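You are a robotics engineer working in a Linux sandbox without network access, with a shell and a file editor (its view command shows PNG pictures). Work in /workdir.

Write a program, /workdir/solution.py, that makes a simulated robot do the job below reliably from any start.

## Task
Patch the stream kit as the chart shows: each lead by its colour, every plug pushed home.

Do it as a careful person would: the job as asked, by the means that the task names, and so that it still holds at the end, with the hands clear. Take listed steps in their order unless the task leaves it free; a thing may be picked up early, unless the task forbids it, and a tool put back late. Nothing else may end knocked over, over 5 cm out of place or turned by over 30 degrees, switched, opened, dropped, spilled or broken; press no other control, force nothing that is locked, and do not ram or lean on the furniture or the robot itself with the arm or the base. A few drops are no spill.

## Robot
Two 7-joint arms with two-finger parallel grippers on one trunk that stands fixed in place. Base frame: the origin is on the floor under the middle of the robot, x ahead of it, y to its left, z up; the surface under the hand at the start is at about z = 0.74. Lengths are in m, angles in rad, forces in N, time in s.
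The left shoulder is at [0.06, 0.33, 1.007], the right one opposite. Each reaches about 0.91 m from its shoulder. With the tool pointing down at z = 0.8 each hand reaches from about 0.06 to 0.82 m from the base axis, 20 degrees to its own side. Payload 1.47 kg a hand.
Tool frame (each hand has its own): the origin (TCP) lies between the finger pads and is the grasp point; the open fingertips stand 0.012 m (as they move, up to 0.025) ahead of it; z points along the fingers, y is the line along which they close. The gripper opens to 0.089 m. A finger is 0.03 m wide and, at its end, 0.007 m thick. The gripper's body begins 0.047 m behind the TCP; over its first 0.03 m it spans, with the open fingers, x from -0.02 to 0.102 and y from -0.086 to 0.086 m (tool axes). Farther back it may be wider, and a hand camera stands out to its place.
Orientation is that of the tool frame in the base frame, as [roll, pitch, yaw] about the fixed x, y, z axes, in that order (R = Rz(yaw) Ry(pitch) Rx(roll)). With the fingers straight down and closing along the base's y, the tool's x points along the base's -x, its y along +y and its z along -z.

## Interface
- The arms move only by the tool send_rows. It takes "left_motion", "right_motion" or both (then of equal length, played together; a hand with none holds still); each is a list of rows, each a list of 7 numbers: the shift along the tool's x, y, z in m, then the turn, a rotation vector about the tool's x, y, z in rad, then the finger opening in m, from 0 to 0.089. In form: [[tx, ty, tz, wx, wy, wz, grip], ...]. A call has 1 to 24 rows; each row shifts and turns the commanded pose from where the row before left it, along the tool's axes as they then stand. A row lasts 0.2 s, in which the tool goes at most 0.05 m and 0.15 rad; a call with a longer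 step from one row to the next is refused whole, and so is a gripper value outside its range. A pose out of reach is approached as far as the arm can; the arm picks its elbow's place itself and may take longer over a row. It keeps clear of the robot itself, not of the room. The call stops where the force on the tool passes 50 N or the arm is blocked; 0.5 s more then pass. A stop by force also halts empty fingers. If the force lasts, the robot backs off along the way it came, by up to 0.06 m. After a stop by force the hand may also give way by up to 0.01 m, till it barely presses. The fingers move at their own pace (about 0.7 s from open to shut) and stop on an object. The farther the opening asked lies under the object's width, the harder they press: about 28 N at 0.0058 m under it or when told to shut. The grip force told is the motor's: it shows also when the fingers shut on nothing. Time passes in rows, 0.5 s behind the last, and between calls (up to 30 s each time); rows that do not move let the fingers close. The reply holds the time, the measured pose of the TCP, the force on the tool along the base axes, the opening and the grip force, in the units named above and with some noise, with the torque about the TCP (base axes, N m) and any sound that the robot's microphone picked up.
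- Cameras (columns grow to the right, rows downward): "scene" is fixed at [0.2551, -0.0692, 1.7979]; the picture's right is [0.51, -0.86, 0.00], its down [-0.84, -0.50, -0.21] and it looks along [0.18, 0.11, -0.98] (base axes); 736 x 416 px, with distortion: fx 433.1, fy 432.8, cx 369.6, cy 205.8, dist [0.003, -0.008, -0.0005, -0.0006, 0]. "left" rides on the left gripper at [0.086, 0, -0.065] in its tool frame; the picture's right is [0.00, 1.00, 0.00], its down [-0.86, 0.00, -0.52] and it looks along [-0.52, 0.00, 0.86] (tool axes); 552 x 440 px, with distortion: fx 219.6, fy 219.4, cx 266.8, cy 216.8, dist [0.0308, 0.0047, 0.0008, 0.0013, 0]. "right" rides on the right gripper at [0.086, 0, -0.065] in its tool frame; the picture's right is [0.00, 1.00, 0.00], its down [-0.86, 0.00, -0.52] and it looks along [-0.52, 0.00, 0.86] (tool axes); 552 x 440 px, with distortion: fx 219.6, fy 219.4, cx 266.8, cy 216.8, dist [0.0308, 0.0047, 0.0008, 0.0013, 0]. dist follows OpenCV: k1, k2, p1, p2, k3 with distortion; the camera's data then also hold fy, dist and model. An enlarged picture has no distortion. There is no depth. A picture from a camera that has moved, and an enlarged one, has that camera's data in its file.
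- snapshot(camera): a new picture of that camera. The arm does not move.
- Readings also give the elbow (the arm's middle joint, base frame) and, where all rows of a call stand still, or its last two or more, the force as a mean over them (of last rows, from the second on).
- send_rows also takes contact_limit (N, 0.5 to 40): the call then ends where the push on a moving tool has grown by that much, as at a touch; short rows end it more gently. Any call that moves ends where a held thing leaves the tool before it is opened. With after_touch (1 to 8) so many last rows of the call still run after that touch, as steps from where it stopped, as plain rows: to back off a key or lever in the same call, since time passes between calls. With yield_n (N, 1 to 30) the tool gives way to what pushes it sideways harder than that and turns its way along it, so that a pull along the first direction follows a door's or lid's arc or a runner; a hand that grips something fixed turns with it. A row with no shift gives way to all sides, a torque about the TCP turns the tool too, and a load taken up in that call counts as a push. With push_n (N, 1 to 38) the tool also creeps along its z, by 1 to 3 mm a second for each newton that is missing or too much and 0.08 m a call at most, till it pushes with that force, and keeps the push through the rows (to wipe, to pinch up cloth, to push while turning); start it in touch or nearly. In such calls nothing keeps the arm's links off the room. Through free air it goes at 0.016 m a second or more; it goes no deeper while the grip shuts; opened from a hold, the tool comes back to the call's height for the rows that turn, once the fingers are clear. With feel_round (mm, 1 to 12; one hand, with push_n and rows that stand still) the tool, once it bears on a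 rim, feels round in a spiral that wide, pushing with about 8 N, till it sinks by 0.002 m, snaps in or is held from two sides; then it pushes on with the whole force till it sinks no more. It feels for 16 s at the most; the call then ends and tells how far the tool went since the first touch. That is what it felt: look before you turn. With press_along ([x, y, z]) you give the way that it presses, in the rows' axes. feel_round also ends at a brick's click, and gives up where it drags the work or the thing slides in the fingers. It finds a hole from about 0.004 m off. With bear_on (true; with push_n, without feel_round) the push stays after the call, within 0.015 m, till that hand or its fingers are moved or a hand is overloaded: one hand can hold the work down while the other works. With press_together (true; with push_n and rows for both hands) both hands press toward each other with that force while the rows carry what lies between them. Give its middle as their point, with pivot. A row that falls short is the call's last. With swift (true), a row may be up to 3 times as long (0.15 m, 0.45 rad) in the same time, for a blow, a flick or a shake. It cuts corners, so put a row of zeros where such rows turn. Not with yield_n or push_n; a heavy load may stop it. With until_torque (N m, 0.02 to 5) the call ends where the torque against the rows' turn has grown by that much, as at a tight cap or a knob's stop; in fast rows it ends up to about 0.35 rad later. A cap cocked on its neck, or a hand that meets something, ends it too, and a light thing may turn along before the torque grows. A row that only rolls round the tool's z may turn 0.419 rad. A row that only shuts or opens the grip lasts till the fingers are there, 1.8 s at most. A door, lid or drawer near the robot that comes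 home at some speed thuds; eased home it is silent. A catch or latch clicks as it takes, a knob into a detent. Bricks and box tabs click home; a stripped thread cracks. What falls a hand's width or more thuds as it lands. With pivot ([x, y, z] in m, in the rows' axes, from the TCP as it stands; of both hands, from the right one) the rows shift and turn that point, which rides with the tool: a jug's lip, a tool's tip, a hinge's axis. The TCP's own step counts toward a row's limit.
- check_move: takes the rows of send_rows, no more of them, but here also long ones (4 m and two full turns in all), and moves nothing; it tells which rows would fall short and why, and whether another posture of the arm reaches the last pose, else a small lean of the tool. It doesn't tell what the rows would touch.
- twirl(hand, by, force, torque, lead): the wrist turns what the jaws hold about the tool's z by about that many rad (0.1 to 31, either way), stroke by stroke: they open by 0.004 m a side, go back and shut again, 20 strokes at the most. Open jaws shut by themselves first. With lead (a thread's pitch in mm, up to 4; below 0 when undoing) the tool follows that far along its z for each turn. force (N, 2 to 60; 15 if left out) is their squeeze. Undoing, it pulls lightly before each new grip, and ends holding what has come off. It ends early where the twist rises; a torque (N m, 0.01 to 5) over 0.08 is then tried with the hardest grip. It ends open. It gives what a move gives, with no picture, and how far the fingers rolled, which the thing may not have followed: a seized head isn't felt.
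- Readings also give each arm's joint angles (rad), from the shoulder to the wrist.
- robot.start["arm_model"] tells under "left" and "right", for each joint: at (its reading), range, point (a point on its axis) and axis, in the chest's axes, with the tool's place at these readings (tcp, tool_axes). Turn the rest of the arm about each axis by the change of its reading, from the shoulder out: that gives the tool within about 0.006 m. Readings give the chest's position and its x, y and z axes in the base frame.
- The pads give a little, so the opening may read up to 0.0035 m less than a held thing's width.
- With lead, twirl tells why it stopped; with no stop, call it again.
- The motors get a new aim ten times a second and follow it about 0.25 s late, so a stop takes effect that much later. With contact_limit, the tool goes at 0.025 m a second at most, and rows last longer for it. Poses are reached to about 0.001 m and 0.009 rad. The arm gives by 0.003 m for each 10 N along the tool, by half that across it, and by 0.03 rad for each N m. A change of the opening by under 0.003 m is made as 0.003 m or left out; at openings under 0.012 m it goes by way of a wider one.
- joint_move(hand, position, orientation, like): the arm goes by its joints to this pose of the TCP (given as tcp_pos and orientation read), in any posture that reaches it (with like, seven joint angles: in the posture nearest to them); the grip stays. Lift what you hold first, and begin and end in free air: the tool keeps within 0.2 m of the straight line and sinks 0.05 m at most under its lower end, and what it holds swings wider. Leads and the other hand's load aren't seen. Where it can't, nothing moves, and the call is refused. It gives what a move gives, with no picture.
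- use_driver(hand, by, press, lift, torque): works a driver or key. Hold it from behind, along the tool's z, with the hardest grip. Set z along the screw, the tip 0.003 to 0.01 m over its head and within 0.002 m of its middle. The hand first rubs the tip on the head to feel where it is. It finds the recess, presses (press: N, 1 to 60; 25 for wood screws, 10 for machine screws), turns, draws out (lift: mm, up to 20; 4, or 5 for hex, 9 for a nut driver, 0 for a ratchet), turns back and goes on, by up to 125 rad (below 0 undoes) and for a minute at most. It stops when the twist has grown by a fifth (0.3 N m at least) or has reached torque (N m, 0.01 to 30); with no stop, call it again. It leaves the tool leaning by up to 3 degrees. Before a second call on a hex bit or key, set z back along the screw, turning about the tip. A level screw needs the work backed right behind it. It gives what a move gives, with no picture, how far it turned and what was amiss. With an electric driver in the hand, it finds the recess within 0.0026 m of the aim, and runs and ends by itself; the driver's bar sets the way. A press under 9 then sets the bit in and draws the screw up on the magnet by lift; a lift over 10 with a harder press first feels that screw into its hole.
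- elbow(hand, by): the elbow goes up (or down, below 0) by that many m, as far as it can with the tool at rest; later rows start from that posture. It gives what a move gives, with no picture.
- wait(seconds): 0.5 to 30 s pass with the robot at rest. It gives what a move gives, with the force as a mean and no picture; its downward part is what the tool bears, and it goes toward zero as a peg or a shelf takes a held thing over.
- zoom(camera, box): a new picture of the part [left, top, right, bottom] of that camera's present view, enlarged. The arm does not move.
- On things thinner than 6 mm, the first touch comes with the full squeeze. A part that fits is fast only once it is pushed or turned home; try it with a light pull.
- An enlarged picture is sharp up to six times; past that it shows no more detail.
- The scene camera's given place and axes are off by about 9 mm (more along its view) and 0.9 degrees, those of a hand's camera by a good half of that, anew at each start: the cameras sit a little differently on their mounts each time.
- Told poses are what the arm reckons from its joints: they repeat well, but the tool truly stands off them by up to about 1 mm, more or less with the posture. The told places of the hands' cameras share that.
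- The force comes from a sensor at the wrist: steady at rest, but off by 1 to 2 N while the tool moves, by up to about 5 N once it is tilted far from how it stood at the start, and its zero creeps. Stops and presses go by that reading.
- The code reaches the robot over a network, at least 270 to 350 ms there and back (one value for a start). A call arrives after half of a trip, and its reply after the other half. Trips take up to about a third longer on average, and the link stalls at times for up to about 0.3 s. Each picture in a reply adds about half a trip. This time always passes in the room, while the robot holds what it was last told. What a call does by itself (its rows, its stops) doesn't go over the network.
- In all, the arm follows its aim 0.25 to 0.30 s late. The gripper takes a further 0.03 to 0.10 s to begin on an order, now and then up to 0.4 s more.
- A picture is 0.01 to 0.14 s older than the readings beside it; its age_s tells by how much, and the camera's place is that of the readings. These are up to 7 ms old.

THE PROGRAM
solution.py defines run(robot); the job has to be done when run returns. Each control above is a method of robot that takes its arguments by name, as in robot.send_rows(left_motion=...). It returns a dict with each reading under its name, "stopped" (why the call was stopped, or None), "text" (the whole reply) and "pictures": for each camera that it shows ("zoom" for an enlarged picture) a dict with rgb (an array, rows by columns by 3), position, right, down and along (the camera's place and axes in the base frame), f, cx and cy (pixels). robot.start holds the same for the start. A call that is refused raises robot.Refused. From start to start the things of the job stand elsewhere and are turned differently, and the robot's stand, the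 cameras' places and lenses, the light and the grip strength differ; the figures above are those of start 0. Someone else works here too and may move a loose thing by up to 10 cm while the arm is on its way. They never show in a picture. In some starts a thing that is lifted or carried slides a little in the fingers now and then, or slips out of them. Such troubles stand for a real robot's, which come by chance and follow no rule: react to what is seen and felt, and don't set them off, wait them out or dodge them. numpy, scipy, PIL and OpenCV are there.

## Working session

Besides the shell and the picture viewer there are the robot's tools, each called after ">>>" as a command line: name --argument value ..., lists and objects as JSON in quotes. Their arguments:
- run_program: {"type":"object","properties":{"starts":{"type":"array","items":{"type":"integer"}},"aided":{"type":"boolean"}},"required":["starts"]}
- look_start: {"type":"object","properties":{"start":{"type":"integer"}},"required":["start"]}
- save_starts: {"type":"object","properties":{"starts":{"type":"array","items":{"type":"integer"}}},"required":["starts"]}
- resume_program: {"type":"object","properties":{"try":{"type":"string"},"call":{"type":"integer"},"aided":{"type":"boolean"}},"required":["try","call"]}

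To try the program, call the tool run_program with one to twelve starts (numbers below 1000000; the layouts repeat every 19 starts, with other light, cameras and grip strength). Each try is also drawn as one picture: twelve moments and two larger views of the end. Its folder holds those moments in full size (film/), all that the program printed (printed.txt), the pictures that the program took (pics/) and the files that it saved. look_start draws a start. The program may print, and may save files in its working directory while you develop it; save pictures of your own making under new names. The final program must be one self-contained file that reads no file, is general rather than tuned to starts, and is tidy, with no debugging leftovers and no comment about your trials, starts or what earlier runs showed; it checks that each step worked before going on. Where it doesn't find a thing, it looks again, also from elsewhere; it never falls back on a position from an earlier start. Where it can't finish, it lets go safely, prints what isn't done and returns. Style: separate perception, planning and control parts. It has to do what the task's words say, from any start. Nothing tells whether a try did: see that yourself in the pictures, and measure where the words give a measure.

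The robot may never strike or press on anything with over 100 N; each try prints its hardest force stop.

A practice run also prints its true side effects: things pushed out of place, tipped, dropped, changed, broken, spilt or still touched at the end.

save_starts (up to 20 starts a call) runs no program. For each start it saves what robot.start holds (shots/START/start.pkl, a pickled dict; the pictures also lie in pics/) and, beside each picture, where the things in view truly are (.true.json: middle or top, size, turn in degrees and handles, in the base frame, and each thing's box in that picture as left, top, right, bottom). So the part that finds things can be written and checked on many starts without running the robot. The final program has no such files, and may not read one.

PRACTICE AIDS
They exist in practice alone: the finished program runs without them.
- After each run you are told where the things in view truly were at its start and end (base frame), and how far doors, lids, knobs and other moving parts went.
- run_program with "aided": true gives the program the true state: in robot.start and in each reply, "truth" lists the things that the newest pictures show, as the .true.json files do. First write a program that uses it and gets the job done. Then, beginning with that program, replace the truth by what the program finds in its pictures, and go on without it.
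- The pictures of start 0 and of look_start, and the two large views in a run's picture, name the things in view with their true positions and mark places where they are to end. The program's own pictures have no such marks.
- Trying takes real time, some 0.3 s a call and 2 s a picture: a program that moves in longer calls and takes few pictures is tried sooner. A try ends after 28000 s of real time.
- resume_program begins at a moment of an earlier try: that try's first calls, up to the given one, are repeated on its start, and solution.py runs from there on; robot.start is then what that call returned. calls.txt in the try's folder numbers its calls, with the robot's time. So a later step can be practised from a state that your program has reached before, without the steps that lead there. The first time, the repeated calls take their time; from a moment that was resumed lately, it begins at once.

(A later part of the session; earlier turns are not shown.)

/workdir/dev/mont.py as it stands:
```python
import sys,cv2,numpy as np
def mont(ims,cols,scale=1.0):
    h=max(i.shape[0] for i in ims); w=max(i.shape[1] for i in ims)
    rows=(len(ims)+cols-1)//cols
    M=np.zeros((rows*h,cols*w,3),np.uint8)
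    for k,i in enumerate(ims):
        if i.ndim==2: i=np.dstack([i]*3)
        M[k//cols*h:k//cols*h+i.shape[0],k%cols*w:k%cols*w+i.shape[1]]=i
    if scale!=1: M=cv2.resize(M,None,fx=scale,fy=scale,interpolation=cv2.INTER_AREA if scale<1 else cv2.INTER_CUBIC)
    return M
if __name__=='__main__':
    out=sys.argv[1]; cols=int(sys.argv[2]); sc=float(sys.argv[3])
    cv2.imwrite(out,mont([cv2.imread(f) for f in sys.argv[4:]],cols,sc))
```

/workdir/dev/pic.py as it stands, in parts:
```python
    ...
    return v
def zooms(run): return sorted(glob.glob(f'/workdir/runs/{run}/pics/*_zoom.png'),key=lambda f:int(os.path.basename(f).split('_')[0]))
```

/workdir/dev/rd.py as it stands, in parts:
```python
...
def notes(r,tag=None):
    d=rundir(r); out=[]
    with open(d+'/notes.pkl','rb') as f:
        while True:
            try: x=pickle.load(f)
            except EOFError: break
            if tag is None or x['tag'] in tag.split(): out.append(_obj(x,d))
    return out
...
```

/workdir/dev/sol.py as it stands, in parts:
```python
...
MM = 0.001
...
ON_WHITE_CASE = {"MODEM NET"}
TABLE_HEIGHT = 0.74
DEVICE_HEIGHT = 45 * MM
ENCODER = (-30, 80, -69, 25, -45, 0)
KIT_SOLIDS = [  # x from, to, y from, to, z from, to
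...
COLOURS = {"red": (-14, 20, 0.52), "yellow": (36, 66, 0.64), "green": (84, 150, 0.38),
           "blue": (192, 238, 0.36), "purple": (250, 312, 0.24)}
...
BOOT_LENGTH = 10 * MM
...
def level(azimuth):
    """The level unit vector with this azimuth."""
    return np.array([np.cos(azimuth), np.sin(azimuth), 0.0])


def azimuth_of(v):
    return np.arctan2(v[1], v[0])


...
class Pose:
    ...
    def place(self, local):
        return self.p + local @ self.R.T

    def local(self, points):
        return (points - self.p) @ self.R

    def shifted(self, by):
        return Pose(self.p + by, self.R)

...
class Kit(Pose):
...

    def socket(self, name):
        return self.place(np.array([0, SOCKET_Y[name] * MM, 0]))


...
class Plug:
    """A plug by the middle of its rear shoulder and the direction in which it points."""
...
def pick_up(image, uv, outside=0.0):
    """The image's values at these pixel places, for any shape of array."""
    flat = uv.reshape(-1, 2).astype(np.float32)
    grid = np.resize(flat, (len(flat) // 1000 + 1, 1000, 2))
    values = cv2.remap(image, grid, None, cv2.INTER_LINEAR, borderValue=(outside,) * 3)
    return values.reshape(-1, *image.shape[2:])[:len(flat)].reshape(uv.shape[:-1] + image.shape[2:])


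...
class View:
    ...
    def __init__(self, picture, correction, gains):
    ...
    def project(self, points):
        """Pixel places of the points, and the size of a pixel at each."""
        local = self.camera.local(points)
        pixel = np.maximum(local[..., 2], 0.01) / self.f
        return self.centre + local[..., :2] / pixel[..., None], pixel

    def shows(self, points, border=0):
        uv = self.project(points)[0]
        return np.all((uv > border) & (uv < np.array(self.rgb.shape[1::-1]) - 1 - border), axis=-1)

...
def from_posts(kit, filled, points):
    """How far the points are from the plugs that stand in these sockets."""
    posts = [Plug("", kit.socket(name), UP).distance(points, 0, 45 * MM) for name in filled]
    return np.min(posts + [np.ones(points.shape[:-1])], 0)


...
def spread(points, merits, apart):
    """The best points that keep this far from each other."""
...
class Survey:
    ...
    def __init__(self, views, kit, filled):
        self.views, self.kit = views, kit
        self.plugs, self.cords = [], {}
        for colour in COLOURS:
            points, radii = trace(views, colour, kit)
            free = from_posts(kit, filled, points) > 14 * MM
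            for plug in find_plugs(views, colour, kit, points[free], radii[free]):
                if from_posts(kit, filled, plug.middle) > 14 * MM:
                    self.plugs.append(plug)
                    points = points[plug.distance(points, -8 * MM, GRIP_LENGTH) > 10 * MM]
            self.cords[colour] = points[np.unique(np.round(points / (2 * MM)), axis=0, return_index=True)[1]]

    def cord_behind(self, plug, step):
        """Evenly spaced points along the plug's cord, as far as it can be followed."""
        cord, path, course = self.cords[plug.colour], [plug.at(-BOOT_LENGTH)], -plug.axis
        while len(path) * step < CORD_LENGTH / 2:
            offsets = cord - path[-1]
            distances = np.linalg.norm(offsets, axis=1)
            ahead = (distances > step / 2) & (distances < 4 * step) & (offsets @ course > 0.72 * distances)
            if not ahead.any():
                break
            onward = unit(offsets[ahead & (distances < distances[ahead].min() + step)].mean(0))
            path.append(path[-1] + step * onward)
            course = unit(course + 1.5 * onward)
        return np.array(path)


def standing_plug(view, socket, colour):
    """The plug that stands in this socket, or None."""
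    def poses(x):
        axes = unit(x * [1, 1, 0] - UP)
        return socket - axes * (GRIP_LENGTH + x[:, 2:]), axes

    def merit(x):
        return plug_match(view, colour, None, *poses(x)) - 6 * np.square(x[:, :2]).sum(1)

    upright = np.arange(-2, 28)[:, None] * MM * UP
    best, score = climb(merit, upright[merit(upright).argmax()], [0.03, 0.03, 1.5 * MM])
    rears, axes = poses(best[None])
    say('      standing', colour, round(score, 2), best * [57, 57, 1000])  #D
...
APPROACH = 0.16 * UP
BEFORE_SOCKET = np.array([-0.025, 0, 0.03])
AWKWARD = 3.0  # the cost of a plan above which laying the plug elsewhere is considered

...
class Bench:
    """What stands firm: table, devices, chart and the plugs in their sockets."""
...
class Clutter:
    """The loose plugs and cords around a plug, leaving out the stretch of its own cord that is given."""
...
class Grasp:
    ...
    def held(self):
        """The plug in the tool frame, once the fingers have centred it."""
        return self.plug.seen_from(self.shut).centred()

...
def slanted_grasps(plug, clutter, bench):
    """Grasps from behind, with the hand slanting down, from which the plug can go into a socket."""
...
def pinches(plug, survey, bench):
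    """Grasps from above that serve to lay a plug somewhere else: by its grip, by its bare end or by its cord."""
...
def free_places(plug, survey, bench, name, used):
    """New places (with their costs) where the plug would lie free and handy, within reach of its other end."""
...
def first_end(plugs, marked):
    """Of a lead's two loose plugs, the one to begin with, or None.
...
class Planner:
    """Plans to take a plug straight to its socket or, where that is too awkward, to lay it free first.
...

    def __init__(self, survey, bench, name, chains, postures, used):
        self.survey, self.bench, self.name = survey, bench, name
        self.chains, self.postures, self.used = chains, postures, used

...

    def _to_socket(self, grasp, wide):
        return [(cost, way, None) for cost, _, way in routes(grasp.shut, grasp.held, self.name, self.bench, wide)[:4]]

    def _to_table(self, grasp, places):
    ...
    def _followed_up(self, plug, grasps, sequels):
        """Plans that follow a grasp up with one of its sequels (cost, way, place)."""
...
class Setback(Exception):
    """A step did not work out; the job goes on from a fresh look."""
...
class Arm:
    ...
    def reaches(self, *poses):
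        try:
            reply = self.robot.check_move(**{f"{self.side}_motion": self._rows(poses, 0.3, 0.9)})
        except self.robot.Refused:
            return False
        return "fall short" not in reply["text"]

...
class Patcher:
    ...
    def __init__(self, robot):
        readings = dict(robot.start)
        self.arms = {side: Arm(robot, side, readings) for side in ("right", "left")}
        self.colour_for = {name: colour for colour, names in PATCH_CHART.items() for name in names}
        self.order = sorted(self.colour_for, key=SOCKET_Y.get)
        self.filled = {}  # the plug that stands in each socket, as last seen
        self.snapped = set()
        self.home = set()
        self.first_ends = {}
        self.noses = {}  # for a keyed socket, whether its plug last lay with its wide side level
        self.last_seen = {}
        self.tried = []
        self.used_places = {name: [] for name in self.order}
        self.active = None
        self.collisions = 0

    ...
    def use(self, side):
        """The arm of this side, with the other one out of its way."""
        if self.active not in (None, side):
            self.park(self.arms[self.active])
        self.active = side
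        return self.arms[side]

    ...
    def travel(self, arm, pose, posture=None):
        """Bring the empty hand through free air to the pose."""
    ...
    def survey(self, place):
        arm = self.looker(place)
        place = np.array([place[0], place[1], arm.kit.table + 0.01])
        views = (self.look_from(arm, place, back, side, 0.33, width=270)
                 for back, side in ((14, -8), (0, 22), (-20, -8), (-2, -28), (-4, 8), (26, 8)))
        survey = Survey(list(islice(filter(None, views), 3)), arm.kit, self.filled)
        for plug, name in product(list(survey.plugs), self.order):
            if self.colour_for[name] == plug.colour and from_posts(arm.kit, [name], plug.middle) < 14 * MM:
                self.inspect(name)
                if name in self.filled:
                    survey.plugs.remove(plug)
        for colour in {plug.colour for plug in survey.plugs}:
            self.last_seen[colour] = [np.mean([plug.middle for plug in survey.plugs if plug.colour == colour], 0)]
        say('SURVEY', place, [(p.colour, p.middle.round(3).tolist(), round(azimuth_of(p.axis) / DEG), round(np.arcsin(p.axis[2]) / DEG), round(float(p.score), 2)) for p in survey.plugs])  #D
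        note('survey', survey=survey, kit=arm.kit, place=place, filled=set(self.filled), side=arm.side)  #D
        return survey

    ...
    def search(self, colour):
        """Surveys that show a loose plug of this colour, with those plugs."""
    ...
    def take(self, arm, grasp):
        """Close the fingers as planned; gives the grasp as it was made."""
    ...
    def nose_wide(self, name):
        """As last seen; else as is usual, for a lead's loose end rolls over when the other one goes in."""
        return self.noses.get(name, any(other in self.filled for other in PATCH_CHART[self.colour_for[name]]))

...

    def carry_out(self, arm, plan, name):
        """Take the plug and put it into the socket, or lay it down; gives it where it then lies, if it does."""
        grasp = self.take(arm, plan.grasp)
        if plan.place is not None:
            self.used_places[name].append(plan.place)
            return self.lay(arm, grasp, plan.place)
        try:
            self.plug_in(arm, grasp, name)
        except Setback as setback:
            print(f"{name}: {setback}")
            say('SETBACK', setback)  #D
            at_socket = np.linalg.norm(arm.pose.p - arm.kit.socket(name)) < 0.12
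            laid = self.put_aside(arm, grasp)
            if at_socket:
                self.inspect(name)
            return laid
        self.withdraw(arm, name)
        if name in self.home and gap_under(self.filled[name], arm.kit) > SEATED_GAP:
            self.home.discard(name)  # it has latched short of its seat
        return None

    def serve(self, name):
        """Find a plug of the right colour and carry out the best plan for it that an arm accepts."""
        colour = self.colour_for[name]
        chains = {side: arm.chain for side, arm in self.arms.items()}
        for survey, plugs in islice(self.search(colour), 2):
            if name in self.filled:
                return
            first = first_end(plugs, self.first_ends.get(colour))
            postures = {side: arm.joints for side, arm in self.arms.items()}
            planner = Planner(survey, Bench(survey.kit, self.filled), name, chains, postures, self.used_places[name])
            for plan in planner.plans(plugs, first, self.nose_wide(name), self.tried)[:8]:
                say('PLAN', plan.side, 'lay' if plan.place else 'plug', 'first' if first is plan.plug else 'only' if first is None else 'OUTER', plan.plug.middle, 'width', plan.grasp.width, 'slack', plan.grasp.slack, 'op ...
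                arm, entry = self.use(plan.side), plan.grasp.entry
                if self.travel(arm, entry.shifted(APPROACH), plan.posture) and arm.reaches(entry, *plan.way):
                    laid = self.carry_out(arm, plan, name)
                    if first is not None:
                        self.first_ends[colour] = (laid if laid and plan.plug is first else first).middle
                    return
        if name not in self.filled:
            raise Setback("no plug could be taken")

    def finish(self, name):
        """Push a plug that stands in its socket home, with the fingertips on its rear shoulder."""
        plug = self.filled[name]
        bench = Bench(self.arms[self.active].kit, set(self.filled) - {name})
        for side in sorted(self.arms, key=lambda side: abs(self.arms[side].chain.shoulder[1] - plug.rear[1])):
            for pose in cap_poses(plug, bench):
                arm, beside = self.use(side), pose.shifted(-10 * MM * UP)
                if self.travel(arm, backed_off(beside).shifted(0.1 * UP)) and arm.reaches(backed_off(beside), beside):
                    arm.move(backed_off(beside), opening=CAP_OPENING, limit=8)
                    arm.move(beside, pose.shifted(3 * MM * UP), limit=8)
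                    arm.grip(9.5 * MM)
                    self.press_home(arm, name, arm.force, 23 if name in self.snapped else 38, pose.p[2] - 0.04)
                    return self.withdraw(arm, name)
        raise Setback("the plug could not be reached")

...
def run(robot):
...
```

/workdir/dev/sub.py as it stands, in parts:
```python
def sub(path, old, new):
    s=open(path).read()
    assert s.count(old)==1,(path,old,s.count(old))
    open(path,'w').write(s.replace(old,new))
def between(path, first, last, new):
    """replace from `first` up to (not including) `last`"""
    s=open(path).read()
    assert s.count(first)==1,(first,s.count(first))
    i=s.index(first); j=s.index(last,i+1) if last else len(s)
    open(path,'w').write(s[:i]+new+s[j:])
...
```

```bash
cd /workdir && ls dev && cat dev/pic.py && cat runs/040_start306/pics/013_zoom.json && sed -n 478,640p runs/040_start306/calls.txt | tr '\n' ';' && ls runs/040_start306/pics/*.png | sed 's/.*\///; s/_zoom.png//' | tr '\n' ' '
```

```text
__pycache__
base.py
build.sh
caldata.py
calres.py
caltruth0.pkl
caltruth1.pkl
dbg.py
exp.sh
final_025.py
final_040.py
geo1.py
geo2.py
geo3.py
geo4.py
held.py
heldcheck.py
heldstat.py
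kin2.py
log.sh
mont.py
pic.py
plan.py
probes.py
purple.py
rd.py
resume_head.py
seats.py
show.py
sock.py
sockeval.py
sockeval2.py
socktest.py
sol.py
stops.py
sub.py
t1.py
widths.py
wrench.py
import sys,json,glob,os; sys.path.insert(0,'/workdir/dev')
import cv2,numpy as np
import sol,dbg
from sol import *
from mont import mont
def load(f,corr=np.zeros(6),gains=np.ones(3)):
    j=json.load(open(f[:-4]+'.json'))
    j['rgb']=cv2.imread(f)[:,:,::-1]
    v=View(j,corr,gains); v.n=int(os.path.basename(f).split('_')[0]); v.path=f
    return v
def zooms(run): return sorted(glob.glob(f'/workdir/runs/{run}/pics/*_zoom.png'),key=lambda f:int(os.path.basename(f).split('_')[0]))
{"position": [0.3526, -0.1345, 1.0447], "right": [1.0, 0.0011, -0.0047], "down": [0.0026, -0.9389, 0.3443], "along": [-0.004, -0.3443, -0.9389], "f": 653.3, "cx": 3.4, "cy": 457.1, "age_s": 0.111}478 1070.2 s send_rows;479 1072.3 s send_rows;480 1074.2 s send_rows;481 1076.8 s send_rows;482 1077.1 s zoom;483 1080.6 s send_rows;484 1084.0 s send_rows;485 1084.4 s zoom;486 1086.9 s joint_move;487 1087.3 s zoom;488 1088.8 s joint_move;489 1089.2 s zoom;490 1091.1 s joint_move;491 1091.5 s zoom;492 1094.4 s joint_move;493 1094.8 s zoom;494 1097.4 s joint_move;495 1097.7 s zoom;496 1099.7 s joint_move;497 1100.0 s zoom;498 1102.4 s joint_move;499 1102.8 s zoom;500 1106.7 s joint_move;501 1107.0 s zoom;502 1108.7 s joint_move;503 1110.3 s joint_move;504 1110.7 s zoom;505 1113.2 s joint_move;506 1116.2 s joint_move;507 1116.5 s zoom;508 1118.5 s joint_move;509 1118.8 s zoom;510 1121.4 s joint_move;511 1121.7 s zoom;512 1125.5 s joint_move;513 1125.9 s zoom;514 1128.0 s joint_move;515 1128.3 s zoom;516 1130.8 s joint_move;517 1131.2 s zoom;518 1133.5 s joint_move;519 1133.8 s zoom;520 1136.0 s joint_move;521 1136.3 s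 zoom;522 1138.7 s joint_move;523 1139.1 s zoom;524 1141.5 s send_rows;525 1144.6 s joint_move;526 1145.8 s joint_move;527 1146.1 s zoom;528 1148.3 s joint_move;529 1148.6 s zoom;530 1151.5 s joint_move;531 1151.8 s zoom;532 1154.9 s joint_move;533 1156.7 s joint_move;534 1157.0 s zoom;535 1159.2 s joint_move;536 1159.5 s zoom;537 1162.6 s joint_move;538 1163.0 s zoom;539 1166.3 s joint_move;540 1166.7 s zoom;541 1168.3 s joint_move;542 1168.6 s zoom;543 1170.6 s joint_move;544 1171.0 s zoom;545 1173.3 s joint_move;546 1173.6 s zoom;547 1176.7 s joint_move;548 1179.2 s joint_move;549 1179.5 s zoom;550 1181.6 s joint_move;551 1182.0 s zoom;552 1185.5 s joint_move;553 1185.8 s zoom;554 1189.7 s joint_move;555 1190.0 s zoom;556 1192.5 s joint_move;557 1194.8 s joint_move;558 1195.2 s zoom;559 1197.7 s joint_move;560 1200.0 s joint_move;561 1200.3 s zoom;562 1202.1 s joint_move;563 1202.4 s zoom;564 1205.0 s joint_move;565 1205.3 s zoom;566 1208.5 s joint_move;567 1208.8 s zoom;568 1211.0 s joint_move;569 1211.3 s zoom;570 1213.7 s joint_move;571 1214.0 s zoom;572 1217.1 s joint_move;573 1217.4 s zoom;574 1220.3 s joint_move;575 1220.6 s zoom;576 1223.7 s joint_move;577 1224.0 s zoom;578 1227.3 s send_rows;579 1230.6 s joint_move;580 1231.8 s joint_move;581 1232.2 s zoom;582 1234.4 s joint_move;583 1234.7 s zoom;584 1236.7 s joint_move;585 1237.0 s zoom;586 1239.4 s joint_move;587 1242.0 s joint_move;588 1242.3 s zoom;589 1245.2 s joint_move;590 1245.6 s zoom;591 1248.6 s joint_move;592 1249.0 s zoom;593 1252.2 s joint_move;594 1252.6 s zoom;595 1254.2 s joint_move;596 1254.5 s zoom;597 1256.5 s joint_move;598 1256.9 s zoom;599 1259.2 s joint_move;600 1259.6 s zoom;601 1262.7 s joint_move;602 1265.0 s joint_move;603 1265.3 s zoom;604 1267.4 s joint_move;605 1267.8 s zoom;606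 1271.3 s joint_move;607 1271.6 s zoom;608 1275.5 s joint_move;609 1275.8 s zoom;610 1278.3 s joint_move;611 1280.7 s joint_move;612 1281.0 s zoom;613 1283.5 s joint_move;614 1285.8 s joint_move;615 1286.1 s zoom;616 1288.8 s joint_move;617 1289.1 s zoom;618 1292.3 s joint_move;619 1292.7 s zoom;620 1295.7 s joint_move;621 1296.0 s zoom;622 1298.3 s joint_move;623 1298.7 s zoom;624 1301.0 s joint_move;625 1301.3 s zoom;626 1304.3 s joint_move;627 1304.7 s zoom;628 1307.6 s joint_move;629 1308.0 s zoom;630 1310.4 s joint_move;631 1310.7 s zoom;632 1313.1 s send_rows;633 1317.0 s joint_move;634 1318.3 s joint_move;635 1318.6 s zoom;636 1320.7 s joint_move;637 1321.1 s zoom;638 1323.9 s joint_move;639 1324.2 s zoom;640 1327.3 s joint_move;000_left.png 000_right.png 000_scene.png 011 013 016 018 021 023 026 028 031 033 036 038 042 044 047 053 058 060 063 065 068 070 074 076 080 082 088 094 099 1001 1003 1005 1007 1009 100 1011 1013 1015 1018 1020 1022 1024 1026 1028 1030 1032 1036 1038 1040 1042 1044 1046 1048 104 1051 1054 1056 1058 1060 1062 1064 1066 1068 1070 1074 1076 1078 1081 1083 1085 1087 1089 1091 1093 1096 1098 1101 1103 1105 1107 1109 1112 1115 1117 1119 1121 1123 1125 1127 1129 1131 1135 1137 1139 1142 1144 1146 1148 1150 1152 1154 1157 1159 1161 1163 1165 1167 1170 1173 1176 1178 1180 1184 1188 1190 1192 1194 1197 1199 1201 1203 1205 1207 1209 1213 1216 1219 1221 1223 1225 1227 1229 1231 1233 1235 1240 1242 1244 1247 1249 124 1251 1254 1256 1258 1260 1262 1264 1266 1268 1271 1273 1275 1277 1279 128 130 132 134 136 142 153 155 157 159 161 166 172 177 178 181 194 198 200 202 204 206 211 216 221 222 225 241 245 247 249 251 253 259 264 269 270 273 297 301 304 306 308 310 314 324 326 328 330 332 337 342 345 346 350 363 367 369 371 373 375 379 384 388 389 392 405 408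 412 414 417 419 423 428 433 434 437 450 454 456 458 460 462 476 478 480 482 484 488 498 500 502 504 506 510 515 520 521 524 537 540 542 544 546 549 551 554 556 558 561 564 566 568 570 572 574 576 578 580 584 586 588 591 594 596 598 600 602 604 607 609 611 613 616 619 621 623 625 627 629 631 634 636 640 642 644 647 649 651 653 655 657 659 662 664 666 668 671 675 677 679 681 683 685 687 689 691 695 697 699 702 704 706 709 711 713 715 720 725 729 730 733 744 747 749 751 753 756 758 760 762 764 767 769 771 773 775 777 779 781 784 786 788 790 792 794 796 799 802 804 806 808 811 813 815 817 819 823 825 827 830 832 834 836 838 840 842 845 847 849 851 853 855 857 861 864 866 868 870 872 874 876 878 880 884 886 888 891 893 895 897 899 901 903 905 907 909 912 914 917 919 922 925 927 929 933 937 939 941 943 946 948 950 952 954 956 958 960 963 966 968 971 973 975 977 979 981 983 987 989 991 994 996 998 
```

```bash
cd /workdir && python3 dev/mont.py v/a.png 5 0.55 $(for n in 540 542 544 546 549 551 554 556 558 561 564 566 568 570 572 574 576 578 580 584; do echo runs/040_start306/pics/${n}_zoom.png; done); cat dev/mont.py dev/show.py; cat shots/306/pics/000_scene.true.json | head -50
```

```text
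import sys,cv2,numpy as np
def mont(ims,cols,scale=1.0):
    h=max(i.shape[0] for i in ims); w=max(i.shape[1] for i in ims)
    rows=(len(ims)+cols-1)//cols
    M=np.zeros((rows*h,cols*w,3),np.uint8)
    for k,i in enumerate(ims):
        if i.ndim==2: i=np.dstack([i]*3)
        M[k//cols*h:k//cols*h+i.shape[0],k%cols*w:k%cols*w+i.shape[1]]=i
    if scale!=1: M=cv2.resize(M,None,fx=scale,fy=scale,interpolation=cv2.INTER_AREA if scale<1 else cv2.INTER_CUBIC)
    return M
if __name__=='__main__':
    out=sys.argv[1]; cols=int(sys.argv[2]); sc=float(sys.argv[3])
    cv2.imwrite(out,mont([cv2.imread(f) for f in sys.argv[4:]],cols,sc))
import sys; sys.path.insert(0,'/workdir/dev')
from rd import *
r=sys.argv[1]; pm=picmap(rundir(r)); ims=[]
gain=float(os.environ.get('G',1.3))
for n in sys.argv[2:]:
    n=int(n); k=max(i for i in pm if i<=n)
    im=cv2.imread(pm[k]); im=(255*(im/255.)**(1/gain)).astype(np.uint8)
    cv2.putText(im,f'{r} {k}',(5,18),0,0.6,(255,255,255),2); cv2.putText(im,f'{r} {k}',(5,18),0,0.6,(0,0,0),1)
    ims.append(im)
save(os.environ.get('O','a'),ims,int(os.environ.get('C',3)),float(os.environ.get('S',0.9)))
{"time_s": 0.0, "things": [{"name": "red lead", "centre": [0.299, 0.09, 0.744], "corners": [[0.326, 0.192, 0.747], [0.28, 0.194, 0.749], [0.281, 0.003, 0.742], [0.312, 0.0, 0.742]], "top_z": 0.749, "box": [358, 221, 410, 278]}, {"name": "red plug", "centre": [0.281, 0.227, 0.748], "size": [0.015, 0.015, 0.07], "yaw": -71.0, "tilt": 87, "foot_top_z": [0.739, 0.757], "box": [368, 277, 385, 307]}, {"name": "red plug", "centre": [0.328, 0.225, 0.747], "size": [0.015, 0.015, 0.07], "yaw": 69.0, "tilt": 90, "foot_top_z": [0.74, 0.755], "box": [341, 272, 360, 300]}, {"name": "blue lead", "centre": [0.282, 0.224, 0.757], "corners": [[0.295, 0.15, 0.748], [0.296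, 0.328, 0.747], [0.252, 0.312, 0.747], [0.253, 0.148, 0.756]], "top_z": 0.782, "box": [346, 261, 407, 330]}, {"name": "blue plug", "centre": [0.241, 0.343, 0.747], "size": [0.015, 0.015, 0.07], "yaw": 23.0, "tilt": 90, "foot_top_z": [0.74, 0.755], "box": [374, 329, 385, 369]}, {"name": "blue plug", "centre": [0.284, 0.359, 0.747], "size": [0.015, 0.015, 0.07], "yaw": -163.0, "tilt": 90, "foot_top_z": [0.74, 0.755], "box": [342, 330, 352, 370]}, {"name": "yellow lead", "centre": [0.254, -0.1, 0.743], "corners": [[0.284, -0.001, 0.748], [0.238, 0.006, 0.747], [0.238, -0.188, 0.742], [0.27, -0.19, 0.742]], "top_z": 0.748, "box": [408, 185, 448, 228]}, {"name": "yellow plug", "centre": [0.244, 0.039, 0.747], "size": [0.015, 0.015, 0.07], "yaw": 11.0, "tilt": 90, "foot_top_z": [0.74, 0.755], "box": [414, 226, 430, 246]}, {"name": "yellow plug", "centre": [0.29, 0.031, 0.748], "size": [0.015, 0.015, 0.07], "yaw": -21.0, "tilt": 90, "foot_top_z": [0.74, 0.755], "box": [392, 220, 410, 239]}, {"name": "green lead", "centre": [0.381, -0.272, 0.743], "corners": [[0.411, -0.17, 0.747], [0.365, -0.167, 0.747], [0.36, -0.361, 0.742], [0.393, -0.355, 0.742]], "top_z": 0.747, "box": [374, 152, 414, 182]}, {"name": "green plug", "centre": [0.367, -0.134, 0.747], "size": [0.015, 0.015, 0.07], "yaw": 16.0, "tilt": 90, "foot_top_z": [0.74, 0.755], "box": [380, 180, 393, 195]}, {"name": "green plug", "centre": [0.413, -0.137, 0.747], "size": [0.015, 0.015, 0.07], "yaw": 50.0, "tilt": 90, "foot_top_z": [0.74, 0.755], "box": [362, 178, 375, 192]}, {"name": "purple lead", "centre": [0.246, -0.348, 0.743], "corners": [[0.279, -0.248, 0.747], [0.233, -0.243, 0.747], [0.224, -0.434, 0.742], [0.254, -0.44, 0.742]], "top_z": 0.747, "box": [433, 147, 467, 176]}, {"name": "purple plug", "centre": [0.235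, -0.219, 0.747], "size": [0.015, 0.015, 0.053], "yaw": -81.0, "tilt": 90, "foot_top_z": [0.74, 0.755], "box": [444, 175, 453, 188]}, {"name": "purple plug", "centre": [0.281, -0.223, 0.747], "size": [0.015, 0.015, 0.053], "yaw": -106.0, "tilt": 90, "foot_top_z": [0.74, 0.755], "box": [425, 171, 435, 184]}, {"name": "patch chart", "centre": [0.663, -0.008, 0.873], "size": [0.42, 0.193, 0.265], "yaw": -93.0, "tilt": 0, "foot_top_z": [0.74, 1.005], "box": [131, 58, 322, 255]}]}
```

View /workdir/v/a.png

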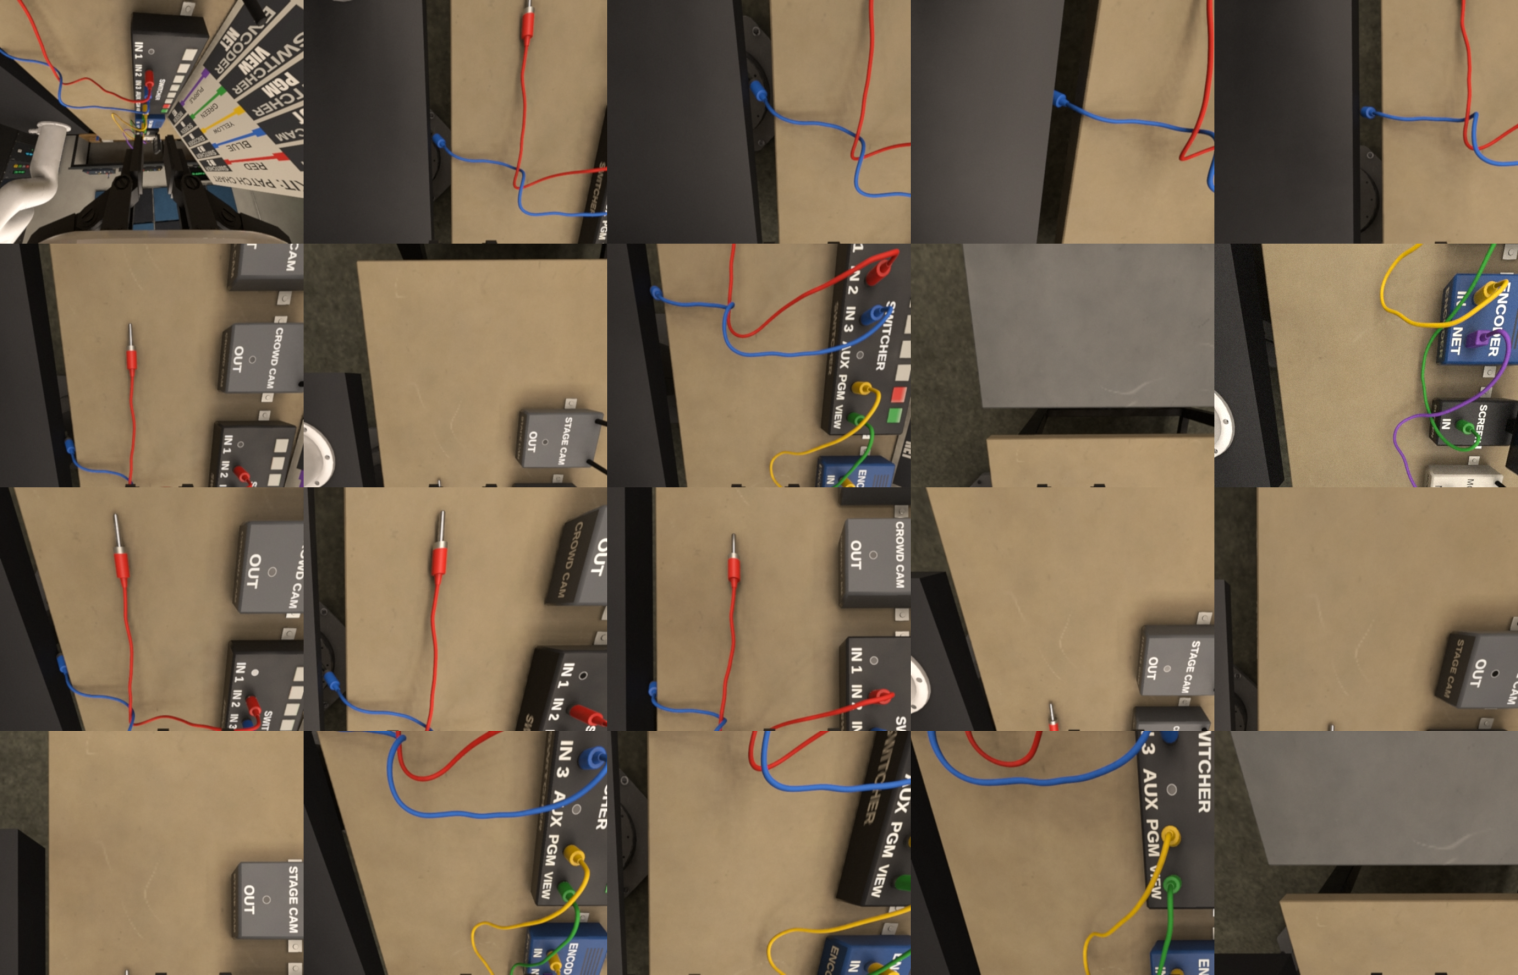

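```bash
cd /workdir && cat dev/rd.py && cat > dev/edge.py <<'E'
import sys; sys.path.insert(0,'/workdir/dev')
from rd import *
import glob
for d in sorted(glob.glob('/workdir/runs/039_*')+glob.glob('/workdir/runs/033_*')):
    r=os.path.basename(d); r=str(int(r[:3]))+'.'+r.split('start')[1]
    try: ns=notes(r)
    except Exception as e: print(r,e); continue
    xs=[]
    for x in ns:
        if x['tag']=='spots' and x['view'] is not None:
            v=x['view']; kit=x['kit']
            y=kit.local(v.camera.p)[1]
            pts=kit.place(np.array([[(a,y+b,-0.045) for a in np.arange(-0.4,-0.1,0.001)] for b in (-0.05,0,0.05)]))
            c=np.median(pick_up(v.rgb.astype(np.float32),v.project(pts)[0]).sum(-1),0)
            ok=v.shows(pts,3).all(0)
            g=np.diff(c)*(ok[1:]&ok[:-1])
            if g.max()>40: xs.append(-0.4+0.001*(g.argmax()+0.5))
    print(r,int(r.split('.')[1])%19,kit.p.round(3),np.round(xs,3))
E
python3 dev/edge.py 2>&1 | tail -40
```

```text
import pickle,sys,glob,cv2,numpy as np,os
sys.path.insert(0,'/workdir/dev')
import sol
from sol import *
from mont import mont
def rundir(r):
    r=str(r)
    if '.' in r:
        a,b=r.split('.'); return f'/workdir/runs/{int(a):03d}_start{b}'
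    return glob.glob(f'/workdir/runs/{int(r):03d}_*')[0]
import functools
@functools.lru_cache(None)
def picmap(d):
    ns=[int(l.split()[0]) for l in open(d+'/calls.txt') if l.split()[-1]=='zoom']
    fs=sorted(glob.glob(d+'/pics/*_zoom.png'),key=lambda f:int(os.path.basename(f).split('_')[0]))
    assert len(ns)==len(fs),(len(ns),len(fs))
    return dict(zip(ns,fs))
def _obj(x,d):
    if isinstance(x,list): return [_obj(i,d) for i in x]
    if isinstance(x,dict):
        c=x.get('_'); f={k:_obj(v,d) for k,v in x.items() if k!='_'}
        if c=='View':
            v=View.__new__(View); v.__dict__.update(f); v._insides={}; v.path=picmap(d)[x['n']]; return v
        if c=='Survey':
            s=Survey.__new__(Survey); s.__dict__.update(f); return s
        if c and hasattr(sol,c):
            o=getattr(sol,c).__new__(getattr(sol,c)); o.__dict__.update(f); return o
        return f
    return x
def _ga(self,name):
    if name=='rgb':
        self.rgb=np.ascontiguousarray(cv2.imread(self.path)[:,:,::-1]); return self.rgb
View.__getattr__=_ga
View.gains=np.ones(3)
def notes(r,tag=None):
    d=rundir(r); out=[]
    with open(d+'/notes.pkl','rb') as f:
        while True:
            try: x=pickle.load(f)
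            except EOFError: break
            if tag is None or x['tag'] in tag.split(): out.append(_obj(x,d))
    return out
def bgr(v,text='',gain=1):
    im=np.ascontiguousarray(v.rgb[:,:,::-1]).copy()
    if gain!=1: im=(255*(im/255.)**(1/gain)).astype(np.uint8)
    cv2.putText(im,f'{v.n} {text}',(5,18),0,0.6,(255,255,255),2); cv2.putText(im,f'{v.n} {text}',(5,18),0,0.6,(0,0,0),1)
    return im
def save(name,ims,cols=3,scale=1): cv2.imwrite(f'/workdir/v/{name}.png',mont(ims,cols,scale))
def draw_plug(im,v,p,col=(255,255,255)):
    a,b,c=v.project(np.array([p.rear,p.at(0.03),p.tip]))[0]
    cv2.line(im,tuple(a.astype(int)),tuple(c.astype(int)),col,1); cv2.circle(im,tuple(a.astype(int)),3,col,1); cv2.circle(im,tuple(b.astype(int)),2,(0,0,0),1)
33.110 15 [ 0.514 -0.129  0.785] [-0.26  -0.262 -0.262 -0.262 -0.262 -0.262 -0.262 -0.262 -0.26  -0.262 -0.26  -0.134 -0.26  -0.26  -0.262]
33.111 16 [ 0.514 -0.129  0.785] []
33.112 17 [ 0.511 -0.229  0.785] [-0.262 -0.262 -0.262 -0.262 -0.262 -0.262 -0.262 -0.262 -0.262 -0.13  -0.26  -0.26  -0.26  -0.262 -0.26 ]
33.113 18 [ 0.514 -0.078  0.785] [-0.181 -0.262 -0.26  -0.26  -0.262 -0.262 -0.262 -0.26  -0.262 -0.262 -0.262 -0.262 -0.262 -0.262 -0.262 -0.126 -0.26  -0.262 -0.262]
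33.114 0 [ 0.562 -0.177  0.785] [-0.26  -0.26  -0.262 -0.262 -0.262 -0.26  -0.262 -0.262 -0.26  -0.262 -0.262 -0.262]
33.115 1 [ 0.613 -0.128  0.785] [-0.26  -0.262 -0.262 -0.207 -0.262 -0.26  -0.26  -0.26  -0.26  -0.262 -0.26  -0.262]
33.116 2 [ 0.461 -0.176  0.785] [-0.26  -0.26  -0.262 -0.262 -0.26  -0.26  -0.262 -0.262 -0.262 -0.262 -0.262 -0.262 -0.262 -0.262]
33.24 5 [ 0.612 -0.127  0.785] [-0.26  -0.27  -0.26  -0.26  -0.262 -0.26  -0.26  -0.262 -0.26  -0.26  -0.26  -0.26  -0.26 ]
33.25 6 [ 0.463 -0.13   0.785] [-0.26  -0.262 -0.262 -0.262 -0.262 -0.262 -0.262 -0.26  -0.262 -0.262 -0.26  -0.26  -0.26  -0.26 ]
33.26 7 [ 0.461 -0.178  0.785] [-0.26  -0.262 -0.262 -0.376 -0.262 -0.262 -0.262 -0.262 -0.26  -0.26  -0.26  -0.26  -0.26  -0.262]
33.27 8 [ 0.562 -0.178  0.785] [-0.262 -0.26  -0.262 -0.262 -0.26  -0.262 -0.26  -0.26  -0.26  -0.26  -0.26  -0.26  -0.26 ]
33.32 13 [ 0.611 -0.178  0.785] [-0.262 -0.262 -0.262 -0.15  -0.262 -0.26  -0.262 -0.262 -0.262 -0.262 -0.262 -0.262 -0.262 -0.26  -0.26  -0.26  -0.26  -0.26  -0.26  -0.262]
39.111 16 [ 0.511 -0.028  0.785] [-0.26  -0.262 -0.26  -0.262 -0.179 -0.26  -0.26  -0.26  -0.26  -0.26  -0.26  -0.26  -0.26  -0.26 ]
39.117 3 [ 0.565 -0.028  0.785] [-0.26  -0.26  -0.26  -0.262 -0.262 -0.26  -0.26  -0.134 -0.26  -0.26  -0.258 -0.365 -0.258 -0.26 ]
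39.118 4 [ 0.461 -0.178  0.785] [-0.262 -0.262 -0.26  -0.26  -0.262 -0.262 -0.26  -0.262 -0.262 -0.26  -0.26  -0.26  -0.262 -0.26  -0.26 ]
39.119 5 [ 0.612 -0.127  0.785] [-0.262 -0.268 -0.262 -0.262 -0.262 -0.268 -0.262 -0.262 -0.262 -0.26  -0.26  -0.26  -0.26  -0.26  -0.26  -0.26 ]
39.120 6 [ 0.463 -0.129  0.785] [-0.26  -0.26  -0.26  -0.26  -0.26  -0.262 -0.26  -0.26  -0.26  -0.26  -0.111 -0.26  -0.26 ]
39.121 7 [ 0.462 -0.179  0.785] [-0.26  -0.262 -0.122 -0.262 -0.262 -0.26  -0.262 -0.262 -0.26  -0.26  -0.262 -0.26  -0.26  -0.26 ]
39.122 8 [ 0.562 -0.179  0.785] [-0.26  -0.26  -0.262 -0.26  -0.26  -0.26  -0.26  -0.262 -0.262 -0.26  -0.26  -0.262]
39.123 9 [ 0.461 -0.23   0.785] [-0.262 -0.262 -0.262 -0.262 -0.262 -0.262 -0.262 -0.262 -0.262 -0.262 -0.262 -0.26  -0.26  -0.262 -0.262 -0.262 -0.262]
39.124 10 [ 0.461 -0.229  0.785] [-0.26  -0.26  -0.262 -0.262 -0.26  -0.262 -0.26  -0.262 -0.262 -0.262 -0.262]
39.125 11 [ 0.561 -0.078  0.785] [-0.26  -0.16  -0.26  -0.26  -0.26  -0.26  -0.26  -0.262 -0.26  -0.26  -0.111 -0.26 ]
39.126 12 [ 0.511 -0.177  0.785] [-0.26  -0.262 -0.262 -0.26  -0.262 -0.262 -0.262 -0.262 -0.262 -0.262 -0.262]
39.219 10 [ 0.463 -0.229  0.785] [-0.26  -0.26  -0.262 -0.262 -0.26  -0.262 -0.262 -0.26  -0.26  -0.26  -0.111 -0.26 ]
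```

```bash
cd /workdir && cat dev/sub.py && cat > /tmp/e1.py <<'E'
import sys; sys.path.insert(0,'/workdir/dev')
from sub import *
sub(A,'''TABLE_HEIGHT = 0.74
''','''TABLE_HEIGHT = 0.74
TABLE_EDGE = -261 * MM
''')
sub(A,'''    def socket(self, name):
''','''    def from_edge(self, points):
        """How far the points lie behind the table's front edge."""
        return self.local(points)[..., 0] - TABLE_EDGE

    def socket(self, name):
''')
sub(S,'''                if from_posts(kit, filled, plug.middle) > 14 * MM:
''','''                if from_posts(kit, filled, plug.middle) > 14 * MM and kit.from_edge(plug.middle) > -5 * MM:
''')
sub(S,'''        return np.array(path)

''','''        return np.array(path)

    def overhangs(self, colour):
        """Stand-ins for a plug that hangs out of sight: one wherever this cord runs over the table's edge."""
        cord, ends = self.cords[colour], []
        inset = self.kit.from_edge(cord)
        brink = (np.abs(inset) < 10 * MM) & (cord[:, 2] < self.kit.table + 30 * MM)
        for point in spread(cord[brink], -np.abs(inset[brink]), 30 * MM):
            inner = cord[(np.linalg.norm(cord - point, axis=1) < 30 * MM) & (inset > self.kit.from_edge(point))]
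            if len(inner) > 5:
                course = level(azimuth_of(point - inner.mean(0)))
                ends.append(Plug(colour, point + BOOT_LENGTH * course, course))
        return ends

''')
sub(P,'''AWKWARD = 3.0''','''OVERHANG = 0.1  # how much cord is taken to hang below the table's edge
AWKWARD = 3.0''')
between(P,'''    def __init__(self, survey, bench, name, chains, postures, used):''','''    def _to_socket(self, grasp, wide):''','''    def __init__(self, survey, bench, name, chains, postures, used, tried):
        self.survey, self.bench, self.name = survey, bench, name
        self.chains, self.postures, self.used, self.tried = chains, postures, used, tried

    def plans(self, plugs, first, wide):
        """The cheapest first. A doubtful plug costs more, and so does a wrong first end."""
        extras = {plug: 6 * max(0, 0.8 - plug.score) + 4 * (first not in (None, plug)) for plug in plugs}
        plans = []
        for plug in plugs:
            grasps = self._rated(slanted_grasps(plug, Clutter(self.survey, plug), self.bench), extras[plug])
            plans += self._followed_up(plug, grasps, lambda grasp: self._to_socket(grasp, wide))
        if min([plan.cost for plan in plans] + [np.inf]) > AWKWARD:
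            for plug in plugs:
                plans += self._layings(plug, self._rated(pinches(plug, self.survey, self.bench), extras[plug]))
        return sorted(plans, key=lambda plan: plan.cost)

    def hauls(self, colour):
        """Plans, the cheapest first, to pull what hangs over the table's edge back by its cord."""
        plans = []
        for end in self.survey.overhangs(colour):
            grasps = [grasp for grasp in self._rated(pinches(end, self.survey, self.bench), 0) if grasp.slack]
            plans += self._layings(end, [replace(grasp, slack=grasp.slack + OVERHANG) for grasp in grasps])
        return sorted(plans, key=lambda plan: plan.cost)

    def _rated(self, grasps, extra):
        """The possible grasps at their full cost; one that was tried before costs more."""
        return [replace(grasp, cost=grasp.cost + extra + 2 * sum(np.linalg.norm(grasp.spot - spot) < 12 * MM
                                                                 for spot in self.tried))
                for grasp in grasps if grasp is not None]

    def _layings(self, plug, grasps):
        places = free_places(plug, self.survey, self.bench, self.name, self.used)
        return self._followed_up(plug, grasps, lambda grasp: self._to_table(grasp, places))

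''')
sub(C,'''        self.last_seen = {}
''','''        self.last_seen = {}
        self.brinks = {}  # where each lead's cord was last seen to leave the table
''')
sub(C,'''        say('SURVEY',''','''        self.brinks.update({colour: end.rear for colour in COLOURS for end in survey.overhangs(colour)})
        say('SURVEY',''')
sub(C,'''    def carry_out(self, arm, plan, name):
        """Take the plug and put it into the socket, or lay it down; gives it where it then lies, if it does."""
        grasp = self.take(arm, plan.grasp)
''','''    def carry_out(self, plan, name):
        """Take the plug and put it into the socket, or lay it down; gives it where it then lies, if it does."""
        arm = self.arms[plan.side]
        grasp = self.take(arm, plan.grasp)
''')
between(C,'''    def serve(self, name):''','''    def finish(self, name):''','''    def planner(self, survey, name):
        chains = {side: arm.chain for side, arm in self.arms.items()}
        postures = {side: arm.joints for side, arm in self.arms.items()}
        bench = Bench(survey.kit, self.filled)
        return Planner(survey, bench, name, chains, postures, self.used_places[name], self.tried)

    def approach(self, plans):
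        """The first of these plans that its arm accepts, with the hand brought over the grasp; or None."""
        for plan in plans[:8]:
            say('PLAN', plan.side, 'lay' if plan.place else 'plug', plan.plug.middle, 'width', plan.grasp.width, 'slack', plan.grasp.slack, 'open', round(plan.grasp.opening, 3), 'angle', round(np.degrees(np.arcsin(plan.grasp.held.axis[0]))), 'cost', round(plan.grasp.cost, 2), round(plan.cost, 2), plan.posture.round(2), plan.place and plan.place.middle)  #D
            arm, entry = self.use(plan.side), plan.grasp.entry
            if self.travel(arm, entry.shifted(APPROACH), plan.posture) and arm.reaches(entry, *plan.way):
                return plan
        return None

    def haul_in(self, name):
        """Pull this socket's lead back where it hangs over the table's edge. False if it does not, or cannot be."""
        colour = self.colour_for[name]
        if colour not in self.brinks:
            return False
        survey = self.survey(self.brinks.pop(colour) + [0.08, -0.025, 0])
        say('HAUL', [(end.rear, end.axis) for end in survey.overhangs(colour)])  #D
        plan = self.approach(self.planner(survey, name).hauls(colour))
        if plan is not None:
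            self.carry_out(plan, name)
        return plan is not None

    def serve(self, name):
        """Find a plug of the right colour and carry out the best plan for it."""
        colour = self.colour_for[name]
        for survey, plugs in islice(self.search(colour), 2):
            if name in self.filled:
                return
            first = first_end(plugs, self.first_ends.get(colour))
            plan = self.approach(self.planner(survey, name).plans(plugs, first, self.nose_wide(name)))
            if plan is not None:
                laid = self.carry_out(plan, name)
                if first is not None:
                    self.first_ends[colour] = (laid if laid and plan.plug is first else first).middle
                return
        if name not in self.filled and not self.haul_in(name):
            raise Setback("no plug could be taken")

''')
E
python3 /tmp/e1.py && python3 - <<'E'
import subprocess
subprocess.run("cd /workdir && cat src/[1-9]_*.py > dev/sol.py && python3 -c \"import sys;sys.path.insert(0,'dev');import sol\" && grep -n '_to_socket(self' -B3 -A3 src/4_plan.py && grep -n 'def finish' -B3 -A2 src/5_ctrl.py",shell=True)
E
```

```text
def sub(path, old, new):
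    s=open(path).read()
    assert s.count(old)==1,(path,old,s.count(old))
    open(path,'w').write(s.replace(old,new))
def between(path, first, last, new):
    """replace from `first` up to (not including) `last`"""
    s=open(path).read()
    assert s.count(first)==1,(first,s.count(first))
    i=s.index(first); j=s.index(last,i+1) if last else len(s)
    open(path,'w').write(s[:i]+new+s[j:])
A,S,H,P,C=[f'/workdir/src/{n}.py' for n in ('1_head','2_see','3_hold','4_plan','5_ctrl')]
478-        places = free_places(plug, self.survey, self.bench, self.name, self.used)
479-        return self._followed_up(plug, grasps, lambda grasp: self._to_table(grasp, places))
480-
481:    def _to_socket(self, grasp, wide):
482-        return [(cost, way, None) for cost, _, way in routes(grasp.shut, grasp.held, self.name, self.bench, wide)[:4]]
483-
484-    def _to_table(self, grasp, places):
651-        if name not in self.filled and not self.haul_in(name):
652-            raise Setback("no plug could be taken")
653-
654:    def finish(self, name):
655-        """Push a plug that stands in its socket home, with the fingertips on its rear shoulder."""
656-        plug = self.filled[name]
```

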